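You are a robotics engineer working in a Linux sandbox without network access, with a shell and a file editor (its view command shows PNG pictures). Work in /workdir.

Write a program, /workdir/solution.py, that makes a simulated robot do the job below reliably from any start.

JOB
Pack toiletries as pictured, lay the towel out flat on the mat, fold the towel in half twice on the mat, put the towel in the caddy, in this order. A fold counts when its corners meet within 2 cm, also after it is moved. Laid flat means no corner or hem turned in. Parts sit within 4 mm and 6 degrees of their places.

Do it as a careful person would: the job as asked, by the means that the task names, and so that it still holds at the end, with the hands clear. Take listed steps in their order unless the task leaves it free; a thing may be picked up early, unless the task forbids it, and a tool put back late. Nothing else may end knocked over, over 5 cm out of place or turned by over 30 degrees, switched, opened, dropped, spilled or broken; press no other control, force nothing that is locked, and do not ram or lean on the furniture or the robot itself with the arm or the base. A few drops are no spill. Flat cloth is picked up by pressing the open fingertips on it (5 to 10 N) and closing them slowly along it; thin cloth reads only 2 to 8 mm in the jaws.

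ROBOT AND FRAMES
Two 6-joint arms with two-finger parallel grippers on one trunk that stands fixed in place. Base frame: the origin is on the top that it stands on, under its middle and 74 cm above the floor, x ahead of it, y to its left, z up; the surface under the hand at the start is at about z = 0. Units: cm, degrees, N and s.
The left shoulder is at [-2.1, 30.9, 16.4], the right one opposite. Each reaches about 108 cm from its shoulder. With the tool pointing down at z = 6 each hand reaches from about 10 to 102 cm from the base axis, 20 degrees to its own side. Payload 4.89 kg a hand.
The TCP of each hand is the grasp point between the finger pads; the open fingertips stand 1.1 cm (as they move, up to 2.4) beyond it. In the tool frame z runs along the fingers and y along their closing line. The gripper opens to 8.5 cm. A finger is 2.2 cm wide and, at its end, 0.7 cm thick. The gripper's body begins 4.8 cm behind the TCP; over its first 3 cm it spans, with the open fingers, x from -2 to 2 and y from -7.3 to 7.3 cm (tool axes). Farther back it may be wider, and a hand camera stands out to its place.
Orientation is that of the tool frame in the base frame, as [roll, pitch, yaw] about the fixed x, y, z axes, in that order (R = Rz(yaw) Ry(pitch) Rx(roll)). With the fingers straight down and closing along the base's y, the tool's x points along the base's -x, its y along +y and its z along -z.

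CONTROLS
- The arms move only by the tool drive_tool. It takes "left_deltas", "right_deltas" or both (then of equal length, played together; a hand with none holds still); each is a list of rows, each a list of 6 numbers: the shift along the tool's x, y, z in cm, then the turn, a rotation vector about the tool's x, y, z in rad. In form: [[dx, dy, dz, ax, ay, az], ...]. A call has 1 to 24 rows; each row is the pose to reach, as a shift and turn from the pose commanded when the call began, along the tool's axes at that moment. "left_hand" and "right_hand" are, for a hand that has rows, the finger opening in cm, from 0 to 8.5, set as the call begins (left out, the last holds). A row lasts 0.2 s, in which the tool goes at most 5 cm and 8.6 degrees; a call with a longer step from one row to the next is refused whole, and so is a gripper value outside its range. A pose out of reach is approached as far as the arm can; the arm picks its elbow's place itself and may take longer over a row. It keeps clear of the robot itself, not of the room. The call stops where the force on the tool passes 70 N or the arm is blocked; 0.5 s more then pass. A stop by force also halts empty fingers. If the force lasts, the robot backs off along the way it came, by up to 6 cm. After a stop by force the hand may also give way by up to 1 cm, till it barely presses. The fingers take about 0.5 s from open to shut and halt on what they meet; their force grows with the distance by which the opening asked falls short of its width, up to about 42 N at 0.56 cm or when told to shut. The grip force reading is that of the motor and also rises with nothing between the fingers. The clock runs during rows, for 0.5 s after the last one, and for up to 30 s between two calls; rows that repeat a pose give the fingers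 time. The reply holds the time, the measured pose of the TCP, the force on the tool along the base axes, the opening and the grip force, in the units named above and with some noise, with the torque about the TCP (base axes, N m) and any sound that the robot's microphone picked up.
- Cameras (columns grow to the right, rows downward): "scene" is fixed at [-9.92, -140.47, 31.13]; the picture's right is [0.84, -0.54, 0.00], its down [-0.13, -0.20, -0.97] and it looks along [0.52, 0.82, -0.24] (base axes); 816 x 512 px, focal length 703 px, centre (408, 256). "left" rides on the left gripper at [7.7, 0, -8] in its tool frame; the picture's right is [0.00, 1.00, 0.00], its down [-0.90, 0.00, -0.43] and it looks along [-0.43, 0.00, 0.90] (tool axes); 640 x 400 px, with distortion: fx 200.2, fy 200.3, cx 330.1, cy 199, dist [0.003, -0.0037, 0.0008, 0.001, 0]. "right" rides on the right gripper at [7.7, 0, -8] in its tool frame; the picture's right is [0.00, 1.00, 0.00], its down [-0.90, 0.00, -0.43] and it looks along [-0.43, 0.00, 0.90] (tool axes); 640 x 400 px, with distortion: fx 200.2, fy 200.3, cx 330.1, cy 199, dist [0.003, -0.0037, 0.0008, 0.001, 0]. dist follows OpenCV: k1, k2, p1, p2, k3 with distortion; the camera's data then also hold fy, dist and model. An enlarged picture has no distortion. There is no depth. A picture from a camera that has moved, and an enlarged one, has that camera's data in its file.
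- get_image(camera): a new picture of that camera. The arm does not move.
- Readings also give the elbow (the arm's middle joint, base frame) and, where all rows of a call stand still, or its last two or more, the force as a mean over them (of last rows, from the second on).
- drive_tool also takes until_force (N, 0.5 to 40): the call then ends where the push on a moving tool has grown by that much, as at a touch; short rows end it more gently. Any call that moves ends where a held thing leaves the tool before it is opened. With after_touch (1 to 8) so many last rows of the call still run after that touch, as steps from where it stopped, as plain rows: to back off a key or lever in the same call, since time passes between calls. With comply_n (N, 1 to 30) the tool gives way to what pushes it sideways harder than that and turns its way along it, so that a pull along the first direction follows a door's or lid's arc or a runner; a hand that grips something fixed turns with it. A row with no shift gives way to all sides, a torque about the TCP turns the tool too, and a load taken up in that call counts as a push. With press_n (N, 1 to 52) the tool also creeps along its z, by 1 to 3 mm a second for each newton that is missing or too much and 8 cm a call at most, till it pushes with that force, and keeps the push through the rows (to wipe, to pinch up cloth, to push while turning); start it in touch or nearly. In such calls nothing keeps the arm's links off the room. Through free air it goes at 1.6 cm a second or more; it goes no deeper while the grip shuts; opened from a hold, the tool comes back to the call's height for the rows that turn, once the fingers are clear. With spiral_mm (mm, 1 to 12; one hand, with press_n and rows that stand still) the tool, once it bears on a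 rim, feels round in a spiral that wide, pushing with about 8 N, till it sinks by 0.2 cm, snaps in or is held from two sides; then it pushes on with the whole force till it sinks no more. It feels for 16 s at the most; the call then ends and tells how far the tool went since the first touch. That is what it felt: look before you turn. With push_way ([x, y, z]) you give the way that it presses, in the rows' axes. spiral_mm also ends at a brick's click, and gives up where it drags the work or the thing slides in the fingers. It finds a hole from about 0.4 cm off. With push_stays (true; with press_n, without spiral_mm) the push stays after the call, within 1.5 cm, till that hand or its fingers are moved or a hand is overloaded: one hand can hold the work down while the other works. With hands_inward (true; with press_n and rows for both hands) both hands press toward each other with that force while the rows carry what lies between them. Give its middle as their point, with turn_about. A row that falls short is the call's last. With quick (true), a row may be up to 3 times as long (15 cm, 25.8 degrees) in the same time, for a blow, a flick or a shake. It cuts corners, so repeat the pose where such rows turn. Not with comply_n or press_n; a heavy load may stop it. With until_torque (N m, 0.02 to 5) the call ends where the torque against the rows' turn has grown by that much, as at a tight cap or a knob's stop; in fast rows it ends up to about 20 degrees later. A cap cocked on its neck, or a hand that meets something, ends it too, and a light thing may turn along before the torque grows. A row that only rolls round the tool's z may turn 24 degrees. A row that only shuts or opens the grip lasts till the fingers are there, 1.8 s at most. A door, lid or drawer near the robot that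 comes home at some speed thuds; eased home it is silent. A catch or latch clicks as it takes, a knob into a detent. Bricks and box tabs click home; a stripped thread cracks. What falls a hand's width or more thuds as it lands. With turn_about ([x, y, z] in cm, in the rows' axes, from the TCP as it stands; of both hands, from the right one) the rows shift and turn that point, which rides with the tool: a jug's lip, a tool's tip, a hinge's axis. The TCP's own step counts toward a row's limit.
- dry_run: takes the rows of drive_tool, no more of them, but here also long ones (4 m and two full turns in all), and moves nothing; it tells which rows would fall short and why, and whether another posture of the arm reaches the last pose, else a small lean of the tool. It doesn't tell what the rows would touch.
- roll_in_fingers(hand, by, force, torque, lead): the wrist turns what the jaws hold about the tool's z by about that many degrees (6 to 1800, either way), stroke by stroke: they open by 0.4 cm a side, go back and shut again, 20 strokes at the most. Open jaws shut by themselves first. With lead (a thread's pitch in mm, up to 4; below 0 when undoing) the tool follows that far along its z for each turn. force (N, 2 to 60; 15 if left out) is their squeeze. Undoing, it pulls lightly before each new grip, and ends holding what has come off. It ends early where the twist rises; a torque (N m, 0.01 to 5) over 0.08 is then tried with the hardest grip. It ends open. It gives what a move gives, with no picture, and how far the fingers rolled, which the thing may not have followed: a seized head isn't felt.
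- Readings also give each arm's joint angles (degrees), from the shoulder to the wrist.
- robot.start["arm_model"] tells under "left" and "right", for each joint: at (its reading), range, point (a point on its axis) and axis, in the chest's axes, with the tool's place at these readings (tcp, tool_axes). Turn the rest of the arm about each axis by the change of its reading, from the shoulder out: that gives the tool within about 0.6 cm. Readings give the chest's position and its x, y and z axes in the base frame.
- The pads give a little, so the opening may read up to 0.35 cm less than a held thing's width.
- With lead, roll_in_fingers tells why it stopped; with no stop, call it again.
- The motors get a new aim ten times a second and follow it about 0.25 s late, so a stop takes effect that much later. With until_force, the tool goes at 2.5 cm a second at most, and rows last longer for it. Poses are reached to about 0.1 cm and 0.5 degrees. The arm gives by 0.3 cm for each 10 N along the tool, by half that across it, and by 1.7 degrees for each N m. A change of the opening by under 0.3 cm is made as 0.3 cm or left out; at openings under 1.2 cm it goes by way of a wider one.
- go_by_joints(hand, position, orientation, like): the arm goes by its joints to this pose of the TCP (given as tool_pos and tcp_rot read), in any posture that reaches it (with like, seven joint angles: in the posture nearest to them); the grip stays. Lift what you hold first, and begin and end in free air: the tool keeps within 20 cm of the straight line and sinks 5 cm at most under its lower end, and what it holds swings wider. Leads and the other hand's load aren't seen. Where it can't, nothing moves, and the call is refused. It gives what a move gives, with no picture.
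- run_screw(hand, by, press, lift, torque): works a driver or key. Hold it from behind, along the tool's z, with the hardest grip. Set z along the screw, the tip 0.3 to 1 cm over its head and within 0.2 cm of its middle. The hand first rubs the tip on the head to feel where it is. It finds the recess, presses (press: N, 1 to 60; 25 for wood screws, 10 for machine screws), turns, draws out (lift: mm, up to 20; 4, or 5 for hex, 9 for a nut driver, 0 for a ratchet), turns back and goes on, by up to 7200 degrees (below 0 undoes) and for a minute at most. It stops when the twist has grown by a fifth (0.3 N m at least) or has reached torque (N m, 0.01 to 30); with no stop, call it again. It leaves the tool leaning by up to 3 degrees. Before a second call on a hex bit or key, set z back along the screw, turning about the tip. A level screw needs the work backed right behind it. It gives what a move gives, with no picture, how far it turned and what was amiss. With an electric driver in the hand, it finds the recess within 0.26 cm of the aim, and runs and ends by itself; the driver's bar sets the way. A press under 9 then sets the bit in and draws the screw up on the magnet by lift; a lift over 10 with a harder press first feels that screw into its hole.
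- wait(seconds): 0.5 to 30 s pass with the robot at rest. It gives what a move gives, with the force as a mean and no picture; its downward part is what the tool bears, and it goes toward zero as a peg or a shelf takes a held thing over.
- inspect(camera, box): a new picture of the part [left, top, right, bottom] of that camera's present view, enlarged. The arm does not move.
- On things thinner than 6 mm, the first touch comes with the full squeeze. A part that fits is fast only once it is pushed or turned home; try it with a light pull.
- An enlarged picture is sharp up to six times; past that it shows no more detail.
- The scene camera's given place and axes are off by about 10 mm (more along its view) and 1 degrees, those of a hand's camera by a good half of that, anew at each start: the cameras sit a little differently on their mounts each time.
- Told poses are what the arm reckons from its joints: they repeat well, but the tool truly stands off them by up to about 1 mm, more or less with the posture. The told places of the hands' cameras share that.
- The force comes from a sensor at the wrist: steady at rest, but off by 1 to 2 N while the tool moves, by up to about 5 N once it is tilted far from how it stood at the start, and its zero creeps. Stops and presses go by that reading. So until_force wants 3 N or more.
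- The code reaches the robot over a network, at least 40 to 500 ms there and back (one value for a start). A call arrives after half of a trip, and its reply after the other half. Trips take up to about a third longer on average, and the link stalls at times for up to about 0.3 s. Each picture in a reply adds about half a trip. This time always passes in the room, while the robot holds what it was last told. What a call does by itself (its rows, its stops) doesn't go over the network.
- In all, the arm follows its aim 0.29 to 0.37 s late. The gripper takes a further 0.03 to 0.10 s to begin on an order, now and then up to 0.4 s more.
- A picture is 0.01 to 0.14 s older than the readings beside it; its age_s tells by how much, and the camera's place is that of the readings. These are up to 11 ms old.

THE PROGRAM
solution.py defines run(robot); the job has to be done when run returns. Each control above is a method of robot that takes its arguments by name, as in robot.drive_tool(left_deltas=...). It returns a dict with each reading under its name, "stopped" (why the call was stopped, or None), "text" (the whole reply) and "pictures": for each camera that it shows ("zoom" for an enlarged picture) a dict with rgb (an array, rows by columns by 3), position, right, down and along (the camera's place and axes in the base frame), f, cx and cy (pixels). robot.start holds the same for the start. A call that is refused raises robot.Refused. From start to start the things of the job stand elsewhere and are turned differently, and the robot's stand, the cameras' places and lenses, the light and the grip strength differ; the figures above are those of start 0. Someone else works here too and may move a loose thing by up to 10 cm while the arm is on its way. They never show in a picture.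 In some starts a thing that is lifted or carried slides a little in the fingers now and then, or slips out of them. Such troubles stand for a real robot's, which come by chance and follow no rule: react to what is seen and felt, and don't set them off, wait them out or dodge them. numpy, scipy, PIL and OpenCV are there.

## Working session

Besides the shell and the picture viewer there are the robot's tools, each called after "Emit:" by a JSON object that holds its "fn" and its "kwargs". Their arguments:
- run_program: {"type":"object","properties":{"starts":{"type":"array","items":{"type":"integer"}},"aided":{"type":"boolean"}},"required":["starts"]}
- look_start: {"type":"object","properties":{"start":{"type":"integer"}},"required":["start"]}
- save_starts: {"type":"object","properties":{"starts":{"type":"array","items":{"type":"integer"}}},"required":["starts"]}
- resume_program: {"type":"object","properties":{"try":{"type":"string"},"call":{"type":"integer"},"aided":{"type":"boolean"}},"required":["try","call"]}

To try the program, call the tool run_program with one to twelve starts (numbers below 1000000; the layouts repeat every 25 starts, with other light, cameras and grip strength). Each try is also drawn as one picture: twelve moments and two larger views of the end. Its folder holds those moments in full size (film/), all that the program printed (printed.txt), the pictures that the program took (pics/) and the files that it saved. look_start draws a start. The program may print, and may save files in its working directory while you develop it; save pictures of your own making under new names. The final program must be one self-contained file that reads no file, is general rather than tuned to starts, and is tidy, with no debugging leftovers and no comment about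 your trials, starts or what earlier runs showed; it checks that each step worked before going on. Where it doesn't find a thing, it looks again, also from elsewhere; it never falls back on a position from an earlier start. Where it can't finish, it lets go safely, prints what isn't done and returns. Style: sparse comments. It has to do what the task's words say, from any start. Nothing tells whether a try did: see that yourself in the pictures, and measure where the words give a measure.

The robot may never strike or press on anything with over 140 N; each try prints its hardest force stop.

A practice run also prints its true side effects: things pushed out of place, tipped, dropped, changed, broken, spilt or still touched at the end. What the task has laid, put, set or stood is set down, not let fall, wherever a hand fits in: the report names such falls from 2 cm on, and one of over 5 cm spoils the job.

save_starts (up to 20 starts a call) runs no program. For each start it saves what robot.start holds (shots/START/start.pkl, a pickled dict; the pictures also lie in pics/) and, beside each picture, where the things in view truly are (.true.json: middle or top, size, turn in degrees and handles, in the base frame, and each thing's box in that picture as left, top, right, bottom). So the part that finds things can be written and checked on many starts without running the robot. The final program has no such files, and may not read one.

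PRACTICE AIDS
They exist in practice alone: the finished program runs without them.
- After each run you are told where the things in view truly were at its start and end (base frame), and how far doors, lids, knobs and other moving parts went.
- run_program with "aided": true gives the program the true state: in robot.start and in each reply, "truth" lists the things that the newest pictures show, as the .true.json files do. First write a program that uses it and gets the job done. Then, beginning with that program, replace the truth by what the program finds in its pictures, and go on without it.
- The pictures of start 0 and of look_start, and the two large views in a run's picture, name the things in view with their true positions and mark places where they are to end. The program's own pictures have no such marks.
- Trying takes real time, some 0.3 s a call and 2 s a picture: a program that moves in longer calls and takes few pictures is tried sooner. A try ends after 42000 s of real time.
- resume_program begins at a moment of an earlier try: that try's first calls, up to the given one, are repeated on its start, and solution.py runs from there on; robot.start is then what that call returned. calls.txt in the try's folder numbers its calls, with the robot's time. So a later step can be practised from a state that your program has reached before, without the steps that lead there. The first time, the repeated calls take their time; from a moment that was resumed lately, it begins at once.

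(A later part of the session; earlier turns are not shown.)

Emit:
{"fn": "run_program", "kwargs": {"starts": [0,6,7,10,19,23,2,113], "aided": true}}

```text
start 0: the program ran to its end; ended at 40 s after 21 calls; force stops 0; side effects: none; picture: runs/017_start0/film.png
truly, at the start (base frame, cm): caddy middle [29.3, -91.4, 1.6], turned -90.0 degrees; soap dish middle [29.2, -68.5, 1.3], turned -92.0 degrees; pink soap middle [37.7, -68.8, 1.6], turned -87.0 degrees; travel shampoo middle [43.5, -77.0, 5.1], turned -2.0 degrees; soap dish lid middle [46.0, -69.0, 1.5], turned -92.0 degrees; shampoo cap middle [32.5, -76.7, 1.3], turned 88.0 degrees; towel middle [33.1, -20.4, 0.4], its own corners [[21.3, 3.8, 0.3], [17.3, -40.1, 0.5], [44.6, -43.6, 0.4], [48.3, -0.3, 0.3]], 100% lying open; mat top [38.5, -33.0, 0.2], turned -90.0 degrees; caddy top [24.6, -91.4, 0.4], turned -90.0 degrees; mosquito trap middle [47.0, 4.5, 6.8], turned -90.0 degrees; emergency lantern middle [47.3, 16.4, 7.5], turned -90.0 degrees; white toiletry tray middle [37.6, -71.3, 0.6], turned -92.0 degrees; green lead middle [32.0, 13.8, 0.2]; wifi router middle [48.1, 27.8, 7.3], turned -90.0 degrees; yellow lead middle [22.5, 10.3, 0.2]
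truly, at the end (base frame, cm): caddy middle [29.3, -91.4, 1.6], turned -90.0 degrees; soap dish middle [29.2, -68.5, 1.3], turned -92.0 degrees; pink soap middle [37.7, -68.8, 1.6], turned -87.0 degrees; travel shampoo middle [43.5, -77.0, 5.1], turned -2.0 degrees; soap dish lid middle [46.0, -69.0, 1.5], turned -92.0 degrees; shampoo cap middle [32.5, -76.7, 1.3], turned 88.0 degrees; towel middle [33.1, -20.4, 0.4], its own corners [[21.3, 3.8, 0.3], [17.3, -40.1, 0.5], [44.6, -43.6, 0.4], [48.3, -0.3, 0.3]], 100% lying open; mat top [38.5, -33.0, 0.2], turned -90.0 degrees; caddy top [24.6, -91.4, 0.4], turned -90.0 degrees; battery pack middle [47.1, 61.2, 6.9], turned -90.0 degrees; charging chart middle [63.9, 39.0, 18.7], turned -90.0 degrees; pocket radio middle [48.4, 73.5, 4.3], turned -90.0 degrees; mosquito trap middle [47.0, 4.5, 6.8], turned -90.0 degrees

start 6: the program ran to its end; ended at 29 s after 21 calls; force stops 0; side effects: none; picture: runs/017_start6/film.png
truly, at the start (base frame, cm): caddy middle [34.5, -92.2, 1.6], turned -89.0 degrees; soap dish middle [30.7, -69.4, 1.3], turned -89.0 degrees; pink soap middle [39.2, -69.3, 1.6], turned -84.0 degrees; travel shampoo middle [45.3, -77.4, 5.1], turned 1.0 degrees; soap dish lid middle [47.5, -69.3, 1.5], turned -89.0 degrees; shampoo cap middle [34.3, -77.5, 1.3], turned 91.0 degrees; towel middle [34.6, -21.3, 0.4], its own corners [[21.6, 2.2, 1.0], [19.6, -41.8, 0.4], [47.1, -44.2, 0.4], [49.1, -0.2, 0.3]], 100% lying open; mat top [38.5, -33.0, 0.2], turned -90.0 degrees; caddy top [29.8, -92.3, 0.4], turned -89.0 degrees; mosquito trap middle [47.0, 4.5, 6.8], turned -90.0 degrees; emergency lantern middle [47.3, 16.4, 7.5], turned -90.0 degrees; green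 lead middle [32.0, 13.8, 0.2]; yellow lead middle [22.5, 10.3, 0.2]; wifi router middle [48.1, 27.8, 7.3], turned -90.0 degrees; white toiletry tray middle [39.2, -71.8, 0.6], turned -89.0 degrees; green small plug middle [34.2, 28.5, 0.5], turned 0.0 degrees
truly, at the end (base frame, cm): caddy middle [34.5, -92.2, 1.6], turned -89.0 degrees; soap dish middle [30.7, -69.4, 1.3], turned -89.0 degrees; pink soap middle [39.2, -69.3, 1.6], turned -84.0 degrees; travel shampoo middle [45.3, -77.4, 5.1], turned 1.0 degrees; soap dish lid middle [47.5, -69.3, 1.5], turned -89.0 degrees; shampoo cap middle [34.3, -77.5, 1.3], turned 91.0 degrees; towel middle [34.6, -21.3, 0.4], its own corners [[21.6, 2.2, 1.0], [19.6, -41.8, 0.4], [47.1, -44.2, 0.4], [49.1, -0.2, 0.3]], 100% lying open; mat top [38.5, -33.0, 0.2], turned -90.0 degrees; caddy top [29.8, -92.3, 0.4], turned -89.0 degrees; charging chart middle [63.9, 39.0, 18.7], turned -90.0 degrees; mosquito trap middle [47.0, 4.5, 6.8], turned -90.0 degrees

start 7: the program ran to its end; ended at 31 s after 21 calls; force stops 0; side effects: none; picture: runs/017_start7/film.png
truly, at the start (base frame, cm): caddy middle [36.3, -43.6, 1.6], turned -89.0 degrees; soap dish middle [28.3, -19.3, 1.3], turned -95.0 degrees; pink soap middle [36.8, -20.0, 1.6], turned -90.0 degrees; travel shampoo middle [42.1, -28.5, 5.1], turned -5.0 degrees; soap dish lid middle [45.0, -20.6, 1.5], turned -95.0 degrees; shampoo cap middle [31.1, -27.6, 1.3], turned 85.0 degrees; towel middle [36.8, 28.9, 0.4], its own corners [[23.5, 52.1, 1.0], [22.3, 8.1, 0.4], [49.8, 6.3, 0.4], [50.6, 49.8, 0.5]], 100% lying open; mat top [38.5, 17.0, 0.2], turned -90.0 degrees; caddy top [31.6, -43.6, 0.4], turned -89.0 degrees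; caddy leaflet middle [64.6, -32.0, 13.3], turned -90.0 degrees; white toiletry tray middle [36.6, -22.5, 0.6], turned -95.0 degrees
truly, at the end (base frame, cm): caddy middle [36.3, -43.6, 1.6], turned -89.0 degrees; soap dish middle [28.3, -19.3, 1.3], turned -95.0 degrees; pink soap middle [36.8, -20.0, 1.6], turned -90.0 degrees; travel shampoo middle [42.1, -28.5, 5.1], turned -5.0 degrees; soap dish lid middle [45.0, -20.6, 1.5], turned -95.0 degrees; shampoo cap middle [31.1, -27.6, 1.3], turned 85.0 degrees; towel middle [36.8, 28.9, 0.4], its own corners [[23.5, 52.1, 1.0], [22.3, 8.1, 0.4], [49.8, 6.3, 0.4], [50.6, 49.8, 0.5]], 100% lying open; mat top [38.5, 17.0, 0.2], turned -90.0 degrees; caddy top [31.6, -43.6, 0.4], turned -89.0 degrees; mosquito trap middle [47.0, 54.5, 6.8], turned -90.0 degrees; emergency lantern middle [47.3, 66.4, 7.5], turned -90.0 degrees; green lead middle [32.0, 63.8, 0.2]; yellow lead middle [22.5, 60.3, 0.2]; wifi router middle [48.1, 77.8, 7.3], turned -90.0 degrees

start 10: the program ran to its end; ended at 41 s after 21 calls; force stops 0; side effects: none; picture: runs/017_start10/film.png
truly, at the start (base frame, cm): caddy middle [33.9, -93.4, 1.6], turned -89.0 degrees; soap dish middle [32.1, -69.2, 1.3], turned -90.0 degrees; pink soap middle [40.6, -69.3, 1.6], turned -85.0 degrees; travel shampoo middle [46.6, -77.4, 5.1], turned 0.0 degrees; soap dish lid middle [48.9, -69.3, 1.5], turned -90.0 degrees; shampoo cap middle [35.6, -77.4, 1.3], turned 90.0 degrees; towel middle [31.8, -20.9, 0.4], its own corners [[19.0, 2.7, 0.6], [16.7, -41.3, 0.4], [44.2, -43.8, 0.4], [46.3, -0.2, 0.3]], 100% lying open; mat top [38.5, -33.0, 0.2], turned -90.0 degrees; caddy top [29.2, -93.5, 0.4], turned -89.0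 degrees; mosquito trap middle [47.0, 4.5, 6.8], turned -90.0 degrees; emergency lantern middle [47.3, 16.4, 7.5], turned -90.0 degrees; green lead middle [32.0, 13.8, 0.2]; yellow lead middle [22.5, 10.3, 0.2]; white toiletry tray middle [40.6, -71.8, 0.6], turned -90.0 degrees; wifi router middle [48.1, 27.8, 7.3], turned -90.0 degrees; yellow small plug middle [24.7, 24.2, 0.6], turned 0.0 degrees
truly, at the end (base frame, cm): caddy middle [33.9, -93.4, 1.6], turned -89.0 degrees; soap dish middle [32.1, -69.2, 1.3], turned -90.0 degrees; pink soap middle [40.6, -69.3, 1.6], turned -85.0 degrees; travel shampoo middle [46.6, -77.4, 5.1], turned 0.0 degrees; soap dish lid middle [48.9, -69.3, 1.5], turned -90.0 degrees; shampoo cap middle [35.6, -77.4, 1.3], turned 90.0 degrees; towel middle [31.8, -20.9, 0.4], its own corners [[19.0, 2.7, 0.6], [16.7, -41.3, 0.4], [44.2, -43.8, 0.4], [46.3, -0.2, 0.3]], 100% lying open; mat top [38.5, -33.0, 0.2], turned -90.0 degrees; caddy top [29.2, -93.5, 0.4], turned -89.0 degrees; battery pack middle [47.1, 61.2, 6.9], turned -90.0 degrees; charging chart middle [63.9, 39.0, 18.7], turned -90.0 degrees; mosquito trap middle [47.0, 4.5, 6.8], turned -90.0 degrees

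start 19: the program ran to its end; ended at 32 s after 21 calls; force stops 0; side effects: none; picture: runs/017_start19/film.png
truly, at the start (base frame, cm): caddy middle [36.5, -37.1, 1.6], turned -92.0 degrees; soap dish middle [22.2, -14.2, 1.3], turned -87.0 degrees; pink soap middle [30.7, -13.8, 1.6], turned -82.0 degrees; travel shampoo middle [37.1, -21.6, 5.1], turned 3.0 degrees; soap dish lid middle [39.0, -13.4, 1.5], turned -87.0 degrees; shampoo cap middle [26.1, -22.1, 1.3], turned 93.0 degrees; towel middle [37.0, 34.7, 0.5], its own corners [[17.9, 53.5, 0.3], [27.9, 11.3, 0.4], [54.9, 16.2, 0.4], [44.6, 54.8, 2.0]], 100% lying open; mat top [38.5, 22.0, 0.2], turned -90.0 degrees; caddy top [31.8, -36.9, 0.4], turned -92.0 degrees; caddy leaflet middle [64.6, -27.0, 13.3], turned -90.0 degrees; white toiletry tray middle [30.8, -16.3, 0.6], turned -87.0 degrees; mosquito trap middle [47.0, 59.5, 6.8], turned -90.0 degrees
truly, at the end (base frame, cm): caddy middle [36.5, -37.1, 1.6], turned -92.0 degrees; soap dish middle [22.2, -14.2, 1.3], turned -87.0 degrees; pink soap middle [30.7, -13.8, 1.6], turned -82.0 degrees; travel shampoo middle [37.1, -21.6, 5.1], turned 3.0 degrees; soap dish lid middle [39.0, -13.4, 1.5], turned -87.0 degrees; shampoo cap middle [26.1, -22.1, 1.3], turned 93.0 degrees; towel middle [37.0, 34.7, 0.5], its own corners [[17.9, 53.5, 0.3], [27.9, 11.3, 0.4], [54.9, 16.2, 0.4], [44.6, 54.8, 2.0]], 100% lying open; mat top [38.5, 22.0, 0.2], turned -90.0 degrees; caddy top [31.8, -36.9, 0.4], turned -92.0 degrees; mosquito trap middle [47.0, 59.5, 6.8], turned -90.0 degrees; emergency lantern middle [47.3, 71.4, 7.5], turned -90.0 degrees; green lead middle [32.0, 68.8, 0.2]; yellow lead middle [22.5,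 65.3, 0.2]; white toiletry tray middle [30.8, -16.3, 0.6], turned -87.0 degrees

start 23: the program ran to its end; ended at 29 s after 21 calls; force stops 0; side effects: none; picture: runs/017_start23/film.png
truly, at the start (base frame, cm): caddy middle [36.0, -43.1, 1.6], turned -91.0 degrees; soap dish middle [31.5, -18.5, 1.3], turned -90.0 degrees; pink soap middle [40.0, -18.5, 1.6], turned -85.0 degrees; travel shampoo middle [46.0, -26.6, 5.1], turned 0.0 degrees; soap dish lid middle [48.3, -18.5, 1.5], turned -90.0 degrees; towel middle [33.6, 29.6, 0.4], its own corners [[16.9, 50.5, 0.4], [22.3, 6.8, 0.4], [49.8, 9.3, 0.4], [43.9, 52.7, 0.1]], 100% lying open; mat top [38.5, 17.0, 0.2], turned -90.0 degrees; caddy leaflet middle [64.6, -32.0, 13.3], turned -90.0 degrees; light switch rocker middle [73.5, -65.0, 45.3], turned to 7.0 degrees (shut -7.0, open 7.0)
truly, at the end (base frame, cm): caddy middle [36.0, -43.1, 1.6], turned -91.0 degrees; soap dish middle [31.5, -18.5, 1.3], turned -90.0 degrees; pink soap middle [40.0, -18.5, 1.6], turned -85.0 degrees; travel shampoo middle [46.0, -26.6, 5.1], turned 0.0 degrees; soap dish lid middle [48.3, -18.5, 1.5], turned -90.0 degrees; shampoo cap middle [35.0, -26.6, 1.3], turned 90.0 degrees; towel middle [33.6, 29.6, 0.4], its own corners [[16.9, 50.5, 0.4], [22.3, 6.8, 0.4], [49.8, 9.3, 0.4], [43.9, 52.7, 0.1]], 100% lying open; mat top [38.5, 17.0, 0.2], turned -90.0 degrees; caddy top [31.3, -43.0, 0.4], turned -91.0 degrees; mosquito trap middle [47.0, 54.8, 6.9], turned -90.0 degrees; emergency lantern middle [47.3, 66.4, 7.5], turned -90.0 degrees; green lead middle [32.0, 63.8, 0.2]; yellow lead middle [22.5, 60.3, 0.2]; wifi router middle [48.1, 77.8, 7.3], turned -90.0 degrees
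truly, parts that move: light switch rocker turns from -7 (shut) to 7 (open) degrees: 7 at the start, 7 to 7 on the way, 7 at the end

start 2: the program ran to its end; ended at 35 s after 27 calls; force stops 0; side effects: none; picture: runs/017_start2/film.png
truly, at the start (base frame, cm): caddy middle [32.4, -62.6, 1.6], turned -88.0 degrees; soap dish middle [29.8, -39.4, 1.3], turned -90.0 degrees; pink soap middle [38.3, -39.4, 1.6], turned -85.0 degrees; travel shampoo middle [44.3, -47.5, 5.1], turned 0.0 degrees; soap dish lid middle [46.6, -39.4, 1.5], turned -90.0 degrees; shampoo cap middle [33.3, -47.5, 1.3], turned 90.0 degrees; towel middle [38.0, 10.5, 0.4], its own corners [[29.3, 35.7, 0.7], [20.0, -7.4, 0.4], [46.8, -14.0, 0.4], [54.9, 29.1, 1.0]], 100% lying open; mat top [38.5, -3.0, 0.2], turned -90.0 degrees; caddy top [27.7, -62.7, 0.4], turned -88.0 degrees
truly, at the end (base frame, cm): caddy middle [32.4, -62.6, 1.6], turned -88.0 degrees; soap dish middle [29.8, -39.4, 1.3], turned -90.0 degrees; pink soap middle [38.3, -39.4, 1.6], turned -85.0 degrees; travel shampoo middle [44.3, -47.5, 5.1], turned 0.0 degrees; soap dish lid middle [46.6, -39.4, 1.5], turned -90.0 degrees; shampoo cap middle [33.3, -47.5, 1.3], turned 90.0 degrees; towel middle [38.0, 10.5, 0.4], its own corners [[29.3, 35.7, 0.7], [20.0, -7.4, 0.4], [46.8, -14.0, 0.4], [54.9, 29.1, 1.0]], 100% lying open; mat top [38.5, -3.0, 0.2], turned -90.0 degrees; caddy top [27.7, -62.7, 0.4], turned -88.0 degrees; white toiletry tray middle [38.3, -41.9, 0.6], turned -90.0 degrees; caddy leaflet middle [64.6, -52.0, 13.3], turned -90.0 degrees; emergency lantern middle [47.3, 46.4, 7.5], turned -90.0 degrees; charging chart middle [63.8, 69.0, 18.7], turned -90.0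 degrees; mosquito trap middle [46.2, 35.5, 6.9], turned -87.0 degrees; green lead middle [32.0, 43.8, 0.2]; yellow lead middle [22.5, 40.3, 0.2]

start 113: the program ran to its end; ended at 32 s after 21 calls; force stops 0; side effects: none; picture: runs/017_start113/film.png
truly, at the start (base frame, cm): caddy middle [34.4, -92.1, 1.6], turned -85.0 degrees; soap dish middle [31.5, -68.5, 1.3], turned -90.0 degrees; pink soap middle [40.0, -68.5, 1.6], turned -85.0 degrees; travel shampoo middle [46.0, -76.6, 5.1], turned 0.0 degrees; soap dish lid middle [48.3, -68.5, 1.5], turned -90.0 degrees; shampoo cap middle [35.0, -76.6, 1.3], turned 90.0 degrees; towel middle [31.7, -20.2, 0.4], its own corners [[19.1, 2.9, 0.6], [17.1, -41.0, 0.4], [44.6, -42.6, 0.4], [45.1, 0.7, 0.1]], 100% lying open; mat top [38.5, -33.0, 0.2], turned -90.0 degrees; caddy top [29.7, -92.5, 0.4], turned -85.0 degrees; mosquito trap middle [47.0, 4.6, 6.9], turned -89.0 degrees; emergency lantern middle [47.3, 16.4, 7.5], turned -90.0 degrees; green lead middle [32.0, 13.8, 0.2]; wifi router middle [48.1, 27.8, 7.3], turned -90.0 degrees; yellow lead middle [22.5, 10.3, 0.2]; green small plug middle [34.2, 28.5, 0.5], turned 0.0 degrees; white toiletry tray middle [40.0, -71.0, 0.6], turned -90.0 degrees
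truly, at the end (base frame, cm): caddy middle [34.4, -92.1, 1.6], turned -85.0 degrees; soap dish middle [31.5, -68.5, 1.3], turned -90.0 degrees; pink soap middle [40.0, -68.5, 1.6], turned -85.0 degrees; travel shampoo middle [46.0, -76.6, 5.1], turned 0.0 degrees; soap dish lid middle [48.3, -68.5, 1.5], turned -90.0 degrees; shampoo cap middle [35.0, -76.6, 1.3], turned 90.0 degrees; towel middle [31.7, -20.2, 0.4], its own corners [[19.1, 2.9, 0.6], [17.1, -41.0, 0.4], [44.6, -42.6, 0.4], [45.1, 0.7, 0.1]], 100% lying open; mat top [38.5, -33.0, 0.2], turned -90.0 degrees; caddy top [29.7, -92.5, 0.4], turned -85.0 degrees; battery pack middle [47.1, 61.2, 6.9], turned -90.0 degrees; charging chart middle [63.9, 39.0, 18.7], turned -90.0 degrees; pocket radio middle [48.4, 73.5, 4.3], turned -90.0 degrees; mosquito trap middle [47.0, 4.6, 6.9], turned -89.0 degrees
```

```bash
cd /workdir && ls && ls runs | tail -30 && cat lib0.py
```

```text
exp1.py
last.sh
lib0.py
mont.py
pics
runs
shots
solution.py
start0
tab.py
tab2.py
tmp
002_start1
004_start4
005_start4
006_start4
007_start4
008_start4
009_start4
010_start4
011_start4
012_start4
013_start4
014_start4
015_start4
016_start4
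017_start0
017_start10
017_start113
017_start19
017_start2
017_start23
017_start6
017_start7
import numpy as np, cv2, time, pickle
from scipy.spatial.transform import Rotation as Rot, Slerp

def down(yaw=0.0, pitch=0.0):
    """Fingers down; yaw about base z; pitch about the tool's y."""
    return Rot.from_euler('z', yaw, degrees=True).as_matrix() @ np.diag([-1.0, 1.0, -1.0]) @ Rot.from_euler('y', pitch, degrees=True).as_matrix()

class Bot:
    def __init__(s, robot):
        s.r = robot; s.st = dict(robot.start); s.n = 0
    def upd(s, rep):
        s.st.update({k: v for k, v in rep.items() if k != 'pictures'}); return rep
    def pos(s, h): return np.array(s.st[h + '_tool_pos'], float)
    def R(s, h): return Rot.from_euler('xyz', s.st[h + '_tcp_rot'], degrees=True).as_matrix()
    def F(s, h): return np.array(s.st[h + '_contact_force'], float)
    def line(s, p0, R0, p1, R1, step=4.5, ang=8.0, n=None):
        rv = Rot.from_matrix(R0.T @ R1).as_rotvec()
        if n is None:
            n = max(1, int(np.ceil(np.linalg.norm(p1 - p0) / step)), int(np.ceil(np.degrees(np.linalg.norm(rv)) / ang)))
        return [(p0 + (p1 - p0) * k / n, R0 @ Rot.from_rotvec(rv * k / n).as_matrix()) for k in range(1, n + 1)]
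    def play(s, paths, grip=None, **kw):
        n = max(len(p) for p in paths.values())
        paths = {h: list(p) + [p[-1]] * (n - len(p)) for h, p in paths.items()}
        for i in range(0, n, 24):
            a = dict(kw)
            for h, p in paths.items():
                p0, R0 = (s.pos(h), s.R(h)) if i == 0 else p[i - 1]
                a[h + '_deltas'] = [[*map(float, R0.T @ (q - p0)), *map(float, Rot.from_matrix(R0.T @ R).as_rotvec())] for q, R in p[i:i + 24]]
                if grip is not None and i == 0:
                    g = grip.get(h) if isinstance(grip, dict) else grip
                    if g is not None: a[h + '_hand'] = float(g)
            rep = s.upd(s.r.drive_tool(**a))
            if rep['stopped']: break
        return rep
    def go(s, h, p=None, R=None, grip=None, step=4.5, ang=8.0, hold=0, **kw):
        p = s.pos(h) if p is None else np.array(p, float)
        R = s.R(h) if R is None else R
        path = s.line(s.pos(h), s.R(h), p, R, step, ang)
        return s.play({h: path + [path[-1]] * hold}, grip, **kw)
    def still(s, h, n=2, grip=None, **kw):
        a = {h + '_deltas': [[0.0] * 6] * n}
        if grip is not None: a[h + '_hand'] = float(grip)
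        return s.upd(s.r.drive_tool(**a, **kw))
    def show(s, h, tag=''):
        print(f"""{tag} t={s.st['time_s']} p={s.st[h+'_tool_pos']} r={s.st[h+'_tcp_rot']} F={s.st[h+'_contact_force']} M={s.st[h+'_moment']} o={s.st[h+'_opening']} g={s.st[h+'_grip_force']} stop={str(s.st["stopped"])[:110]}""")
    def pic(s, cam, name=None, box=None):
        rep = s.r.get_image(camera=cam) if box is None else s.r.inspect(camera=cam, box=[int(v) for v in box])
        p = rep['pictures'][cam if box is None else 'zoom']
        s.truth = rep.get('truth')
        if name:
            pickle.dump(dict(pic=p, truth=rep.get('truth'), st={k: v for k, v in s.st.items() if k not in ('pictures',)}), open(name + '.pkl', 'wb'))
            cv2.imwrite(name + '.png', p['rgb'][..., ::-1])
        return p

def thing(b, name, key='centre'):
    return [t for t in b.st['truth'] if t['name'] == name and key in t][0]
def corners(b, tag=None):
    t = thing(b, 'towel')
    if tag: print('  towel', tag, t['own_corners'], 'top', t['top_z'], 'open', t['lies_open'], 'c', t['centre'], {k:v for k,v in t.items() if k not in ('own_corners','top_z','lies_open','centre','name','corners','box')})
    return np.array(t['own_corners'])
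def proj(p, X):
    d = np.asarray(X, float) - p['position']
    z = d @ p['along']
    return np.stack([p['cx'] + p['f'] * (d @ p['right']) / z, p['cy'] + p['f'] * (d @ p['down']) / z], -1), z
def watch(b, name, X, size=30, cam='scene'):
    if cam not in b.r.start['pictures']: b.r.start['pictures'][cam] = b.r.get_image(camera=cam)['pictures'][cam]
    if cam == 'scene': p = b.r.start['pictures']['scene']
    else:
        p = dict(b.r.start['pictures'][cam]); R = b.R(cam)
        p.update(position=b.pos(cam) + R @ [7.7, 0, -8], right=R @ [0, 1, 0], down=R @ [-.902, 0, -.4315], along=R @ [-.4315, 0, .902])
    (u, v), z = proj(p, X)
    H, W = p['rgb'].shape[:2]
    w = min(W / 2, size * p['f'] / z); h = w * H / W
    u = np.clip(u, w, W - w); v = np.clip(v, h, H - h)
    b.n += 1
    return b.pic(cam, f'w{b.n:02d}_{name}', [u - w, v - h, u + w, v + h])

_log = open('log.txt', 'w')
import builtins
def print(*a): builtins.print(*a, file=_log, flush=True)

def unit(v): v = np.asarray(v, float); return v / np.linalg.norm(v)
def go2(b, T, grip=None, step=4.5, **kw):
    n = max(len(b.line(b.pos(h), b.R(h), np.array(p, float), R, step)) for h, (p, R) in T.items())
    return b.play({h: b.line(b.pos(h), b.R(h), np.array(p, float), R, n=n) for h, (p, R) in T.items()}, grip, **kw)
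def pinch(b, h, xy, R, op=5.0, f=7, z0=3.6):
    b.go(h, [*xy, z0], R, grip=op)
    b.go(h, [*xy, 1], R, step=0.4, until_force=4); z = b.pos(h)[2]
    b.still(h, 2, grip=0, press_n=f); b.show(h, f'shut (touch {z})')

def still2(b, n=1, grip=None, **kw):
    g = {} if grip is None else dict(left_hand=grip, right_hand=grip)
    return b.upd(b.r.drive_tool(left_deltas=[[0]*6]*n, right_deltas=[[0]*6]*n, **g, **kw))
def stage1(b):
    c = corners(b, 'start')
    R = down(0)
    m = c[1] + (c[2] - c[1]) * .85
    go2(b, {'left': ([45, 36, 25], down(-90)), 'right': ([*m[:2], 10], R)})
    pinch(b, 'right', m[:2] + [0, 0.7], R)
    p = b.pos('right')
    b.play({'right': [(p + [0, 0, 1], R)] + b.line(p + [0, 0, 1], R, p + [7, -10.5, 0.7], R, 2)})
    b.still('right', 1, grip=4)
    b.go('right', b.pos('right') + [0, 0, 7], R)
    c = corners(b, 'rel')
    u = unit((c[3] - c[2])[:2]); v = np.array([u[1], -u[0]]); yaw = np.degrees(np.arctan2(v[1], v[0]))
    G = {'left': c[3, :2] - 2.5 * u - .7 * v, 'right': c[2, :2] + 2.5 * u - .7 * v}
    RR = {'left': down(yaw - 90), 'right': down(yaw + 90)}
    go2(b, {h: ([*G[h], 7], RR[h]) for h in G}, grip=5)
    go2(b, {h: ([*G[h], 2.9], RR[h]) for h in G})
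    still2(b, 2, press_n=7); b.show('left'); b.show('right')
    still2(b, 2, 0, press_n=7); b.show('left'); b.show('right')
    for h in G: watch(b, 'shut', b.pos(h) - [0, 0, 1.5], 5, h)
    c = corners(b, 'shut')
    E = {'left': c[0, :2] - 2.7 * u + 4.2 * v, 'right': c[1, :2] + 2.7 * u + 4.2 * v}
    P0 = {h: b.pos(h) for h in G}
    b.play({h: [(P0[h] + ([*E[h], 4.2] - P0[h]) * (1 - np.cos(a)) / 2 + [0, 0, 7 * np.sin(a)], RR[h]) for a in np.linspace(0, 1, 17)[1:] * np.pi] for h in G})
    b.show('left'); b.show('right', 'arc'); corners(b, 'arc')
    still2(b, 1, 5); corners(b, 'open')
    go2(b, {h: (b.pos(h) + [*(-6 * v), 0], RR[h]) for h in G}, step=1)
    go2(b, {h: (b.pos(h) + [8, 0, 8], RR[h]) for h in G}, step=2.5)
    for h in G: watch(b, 'rel', [*(E[h] + [2, 0]), 0], 14, h)
    corners(b, 'rel')
    go2(b, {'left': ([55, 35, 25], down(0)), 'right': ([35, -12, 15], down(0))})
    watch(b, 'rel', [38, 7, 0], 35)
def roll(R, a): return R @ Rot.from_euler('x', a, degrees=True).as_matrix()
def stage2(b, off, op, tilt, short, dx=5.5, H=9, zend=5.4):
    c = corners(b)
    R = down(0); h = 'right'
    pinch(b, h, c[1, :2] + [dx, off], roll(R, tilt), op=op, z0=4)
    watch(b, 'shut', b.pos(h) - [0, 0, 1.5], 12, h)
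    c = corners(b, 'shut')
    p0 = b.pos(h); e = np.array([c[0, 0] + dx, c[0, 1] - short, zend])
    for k in range(1, 3):
        b.play({h: [(p0 + (e - p0) * (1 - np.cos(a)) / 2 + [0, 0, H * np.sin(a)], R) for a in np.linspace(k - 1, k, 10)[1:] / 2 * np.pi]}); b.show(h, 'arc')
        watch(b, 'arc', b.pos(h) - [0, 0, 1.5], 22, h)
        corners(b, 'arc')
    b.still(h, 1, grip=6); corners(b, 'open')
    watch(b, 'open', b.pos(h) - [0, 0, 1.5], 22, h)
    b.go(h, b.pos(h) + [0, 7, 0], R, step=1)
    b.go(h, b.pos(h) + [-5, -12, 12], R)
    watch(b, 'rel', b.pos(h) + [5, 0, -15], 18, h)
    corners(b, 'rel')
def stage3(b, off, op, tilt):
    c = corners(b); h = 'right'
    R = down(0); m = c.mean(0)
    b.go(h, [m[0] + 5.5, m[1] - off, 9], roll(R, tilt), grip=op)
    pinch(b, h, m[:2] + [5.5, -off], roll(R, tilt), op=op, z0=5)
    watch(b, 'shut', b.pos(h) - [0, 0, 1.5], 14, h)
    corners(b, 'shut')
    p = b.pos(h)
    b.go(h, p + [0, 0, 4], R, step=1.5); b.show(h); corners(b, 'up')
    watch(b, 'up', b.pos(h) - [0, 0, 1.5], 14, h)
    b.go(h, p + [0, -12, 22], R, step=2.5); b.show(h); corners(b, 'up')
    b.go('left', [52, -5, 14], down(-110, -45))
    b.go(h, [40, -20, 25], down(-45), step=4)
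    b.go(h, [27, -51, 25], roll(down(-90), 40), step=3); b.show(h); corners(b, 'over')
    watch(b, 'over', [30, -51, 10], 22, 'left')
    for q, t in [((25, -51, 19), 40), ((29, -51, 12), 40), ((34, -51, 7), 30), ((36, -51, 4.5), 0)]:
        b.go(h, q, roll(down(-90), t), step=2, ang=6); b.show(h); corners(b, 'lay')
        watch(b, 'over', [30, -51, 8], 20, 'left')
    b.still(h, 1, grip=7); corners(b, 'open')
    b.go(h, b.pos(h) + [0, 0, 14], step=2.5); corners(b, 'rel')
    watch(b, 'over', [30, -51, 3], 18, 'left')
    watch(b, 'rel', [30, -51, 1], 22, h)
def stage3b(b, y, op, tilt, xs):
    c = corners(b); h = 'right'
    R = down(0)
    go2(b, {h: ([33.5, y, 9], roll(R, tilt)), 'left': ([52, 16, 10], down(-150, -30))}, grip={h: op})
    pinch(b, h, [33.5, y], roll(R, tilt), op=op, z0=5)
    watch(b, 'shut', b.pos(h) - [0, 0, 1.5], 14, h)
    corners(b, 'shut')
    p = b.pos(h)
    b.go(h, p + [0, 0, 4], R, step=1.5); b.show(h); corners(b, 'up')
    watch(b, 'up', b.pos(h) - [0, 0, 1.5], 14, h)
    b.go(h, p + [0, 0, 22], R, step=2.5); b.show(h); corners(b, 'up')
    b.go(h, [40, -25, 26], down(45), step=4)
    go2(b, {h: ([26, -51, 26], roll(down(90), -40)), 'left': ([30, -5, 22], down(-90, -25))}, step=3); b.show(h); corners(b, 'over')
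    for q, t in xs:
        b.go(h, (q[0], -51, q[1]), roll(down(90), -t), step=2, ang=6); b.show(h); corners(b, 'lay')
        watch(b, 'over', [30, -51, 8], 20, 'left')
    b.still(h, 1, grip=7); corners(b, 'open')
    b.go(h, b.pos(h) + [-3, 0, 14], step=2.5); corners(b, 'rel')
    watch(b, 'over', [30, -51, 3], 18, 'left')
    watch(b, 'rel', [30, -51, 1], 22, h)
def via(b, h, pts, step=2, ang=6, **kw):
    path = []; p, R = b.pos(h), b.R(h)
    for q, Q in pts:
        q = np.array(q, float); path += b.line(p, R, q, Q, step, ang); p, R = q, Q
    return b.play({h: path}, **kw)
def rel(b, tag):
    t = thing(b, 'towel'); c = np.array(t['own_corners'])
    print(f'  {tag}: c0 {c[0]} others', np.round(c[1:] - c[0], 1).tolist(), 'top', t['top_z'], 'open', t['lies_open'])
def cycle(b, off, op, back, tilt):
    c = corners(b); h = 'right'; R = down(0); m = c.mean(0)
    print('cycle', off, op, back, tilt)
    x = thing(b, 'towel')['centre'][0] - 1
    b.go(h, [x, m[1] - off, 8], R, grip=op)
    pinch(b, h, [x, m[1] - off], R, op=op, z0=4.5); rel(b, 'shut')
    p = b.pos(h)
    via(b, h, [(p + [0, -1, 4], R), (p + [0, -12, 17], R)], 3); rel(b, 'hang'); b.show(h)
    via(b, h, [(p + [0, -13, 14], R), (p + [0, -9, 12], R), (p + [0, back - 1, 4], roll(R, -tilt)), (p + [0, -1, 1], roll(R, -tilt / 2)), (p + [0, -1, 0.5], R)], 1.5); rel(b, 'down'); b.show(h)
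    watch(b, 'down', b.pos(h) - [3, 0, 1.5], 12, h)
    b.still(h, 2, press_n=6)
    b.still(h, 3, grip=op + 1, press_n=6); rel(b, 'open'); b.show(h)
    watch(b, 'open', b.pos(h) - [3, 0, 1.5], 12, h)
    b.go(h, b.pos(h) + [0, 0, 6], R); rel(b, 'rel')
    b.go(h, b.pos(h) + [-12, -4, 0], R); watch(b, 'rel', b.pos(h) + [8, 0, -7.5], 16, h)
```

```bash
cd /workdir && cat exp1.py && cat mont.py && cat last.sh && cat runs/017_start2/log.txt | head -80 && ls runs/017_start2
```

```text
def travel(b, h, p, R, **kw):
    base = np.array([6, 42 if h == 'left' else -42.0]); p = np.array(p, float)
    keep = min(30, np.linalg.norm(p[:2] - base), np.linalg.norm(b.pos(h)[:2] - base))
    path = b.line(b.pos(h), b.R(h), p, R, 3.8)
    for q, _ in path:
        r = np.linalg.norm(q[:2] - base)
        if r < keep: q[:2] = base + (q[:2] - base) * keep / r
    return b.play({h: path + path[-1:]}, **kw)
def run(robot):
    b = Bot(robot); h = 'right'
    go2(b, {k: (b.pos(k) * [1, 1, 0] + [0, 0, 38], down(0)) for k in ('left', 'right')})
    travel(b, 'left', [36, 55, 40], down(0)); b.show('left')
    travel(b, h, [32, -30, 42], down(0)); b.show(h)
    b.pic(h, 'survey'); b.st['truth'] = b.truth
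    cx, cy, _ = thing(b, 'caddy')['centre']; my = thing(b, 'mat', 'top')['top'][1]
    for i, (p, R) in enumerate([([36, cy + 12, 24], down(0)), ([41, cy + 20, 14], down(0)), ([38, cy + 14, 22], down(-90)), ([cx + 12, cy, 14], down(-90)), ([40, cy + 12, 20], down(-150)), ([33, cy + 34, 8], down(-90, -15))]):
        travel(b, h, p, R); b.show(h)
        if i in (0, 3): b.pic(h, f'v{i}raw')
        b.pic(h, f'v{i}', [110, 0, 550, 275])
    travel(b, h, [36, cy + 34, 30], down(-60))
    travel(b, h, [36, min(my + 5, 15), 32], down(0)); b.show(h)
    b.pic(h, 'towel')
    if my == -3:
        travel(b, h, [40, -42, 25], down(-90))
        for x in (30, 29, 28, 27, 26):
            p0, R0 = b.pos(h), b.R(h)
            print(x, robot.dry_run(right_deltas=[[*map(float, R0.T @ (np.array([x, -42, z]) - p0)), 0, 0, 0] for z in (20, 2.5)])['text'][:130])
import sys,cv2,numpy as np
def mont(ims,cols,w=None,labels=None):
    out=[]
    for i,im in enumerate(ims):
        if isinstance(im,str): im=cv2.imread(im)
        if w: im=cv2.resize(im,(w,int(im.shape[0]*w/im.shape[1])),interpolation=cv2.INTER_AREA)
        im=im.copy()
        if labels: cv2.putText(im,str(labels[i]),(5,22),0,0.7,(0,0,255),2)
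        out.append(im)
    h=max(i.shape[0] for i in out);W=max(i.shape[1] for i in out)
    rows=(len(out)+cols-1)//cols
    M=np.zeros((rows*h,cols*W,3),np.uint8)
    for k,im in enumerate(out):
        M[k//cols*h:k//cols*h+im.shape[0],k%cols*W:k%cols*W+im.shape[1]]=im
    return M
if __name__=='__main__':
    cv2.imwrite(sys.argv[1],mont(sys.argv[4:],int(sys.argv[2]),int(sys.argv[3]),list(range(len(sys.argv[4:])))))
#!/bin/bash
R=$(ls -d runs/* | tail -1); cut -c1-${3:-200} $R/log.txt; python3 mont.py tmp/m.jpg ${1:-4} ${2:-480} $R/w*.png; date
 t=5.9 p=[35.98, 55.01, 40.06] r=[-179.9, 0.0, -180.0] F=[0.2, 0.4, 0.0] M=[-0.07, 0.02, 0.0] o=8.52 g=0.1 stop=None
 t=10.2 p=[31.97, -30.04, 42.0] r=[-179.9, 0.0, -180.0] F=[0.2, 0.3, 0.1] M=[-0.05, 0.03, 0.0] o=8.52 g=0.0 stop=None
 t=12.9 p=[36.0, -50.56, 23.97] r=[-180.0, 0.0, -180.0] F=[-0.2, 0.9, 0.0] M=[-0.13, -0.01, 0.01] o=8.52 g=0.0 stop=None
 t=14.9 p=[41.01, -42.62, 14.0] r=[-180.0, -0.1, -180.0] F=[-0.4, 0.9, 0.7] M=[-0.14, -0.05, 0.01] o=8.52 g=0.0 stop=None
 t=18.4 p=[37.99, -48.58, 21.98] r=[179.8, 0.1, 89.9] F=[-0.1, 1.3, 0.1] M=[-0.19, -0.01, 0.03] o=8.52 g=0.0 stop=None
 t=20.6 p=[44.38, -62.59, 13.94] r=[-180.0, -0.2, 89.9] F=[-0.6, 1.7, 0.0] M=[-0.26, -0.06, 0.02] o=8.52 g=0.1 stop=None
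 t=23.4 p=[39.95, -50.56, 19.99] r=[180.0, 0.2, 30.2] F=[0.2, 1.2, 0.1] M=[-0.18, 0.03, 0.01] o=8.52 g=0.1 stop=None
 t=26.1 p=[33.06, -28.58, 8.07] r=[179.7, 15.0, 90.1] F=[0.4, 0.2, -0.1] M=[-0.04, 0.07, -0.02] o=8.52 g=0.0 stop=None
 t=31.1 p=[35.93, 2.03, 31.91] r=[179.9, 0.2, -179.9] F=[-1.0, 1.3, 0.8] M=[-0.2, -0.16, -0.01] o=8.52 g=0.0 stop=None
30 right hand would fall short: row 2 (row 2: the arm would meet the robot's body; short by 1.2 cm and 0.0 degrees; no clear posture 
29 right hand would fall short: row 2 (row 2: the arm would meet the robot's body; short by 2.3 cm and 0.0 degrees; no clear posture 
28 right hand would fall short: row 2 (row 2: the arm would meet the robot's body; short by 3.1 cm and 0.0 degrees; no clear posture 
27 right hand would fall short: row 2 (row 2: the arm would meet the robot's body; short by 4.0 cm and 0.0 degrees; no clear posture 
26 right hand would fall short: row 1, 2 (row 1: the arm would meet the robot's body; short by 0.3 cm and 0.0 degrees; another postur
calls.txt
film
film.png
log.txt
pics
printed.txt
solution.py
survey.pkl
survey.png
towel.pkl
towel.png
v0.pkl
v0.png
v0raw.pkl
v0raw.png
v1.pkl
v1.png
v2.pkl
v2.png
v3.pkl
v3.png
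v3raw.pkl
v3raw.png
v4.pkl
v4.png
v5.pkl
v5.png
```

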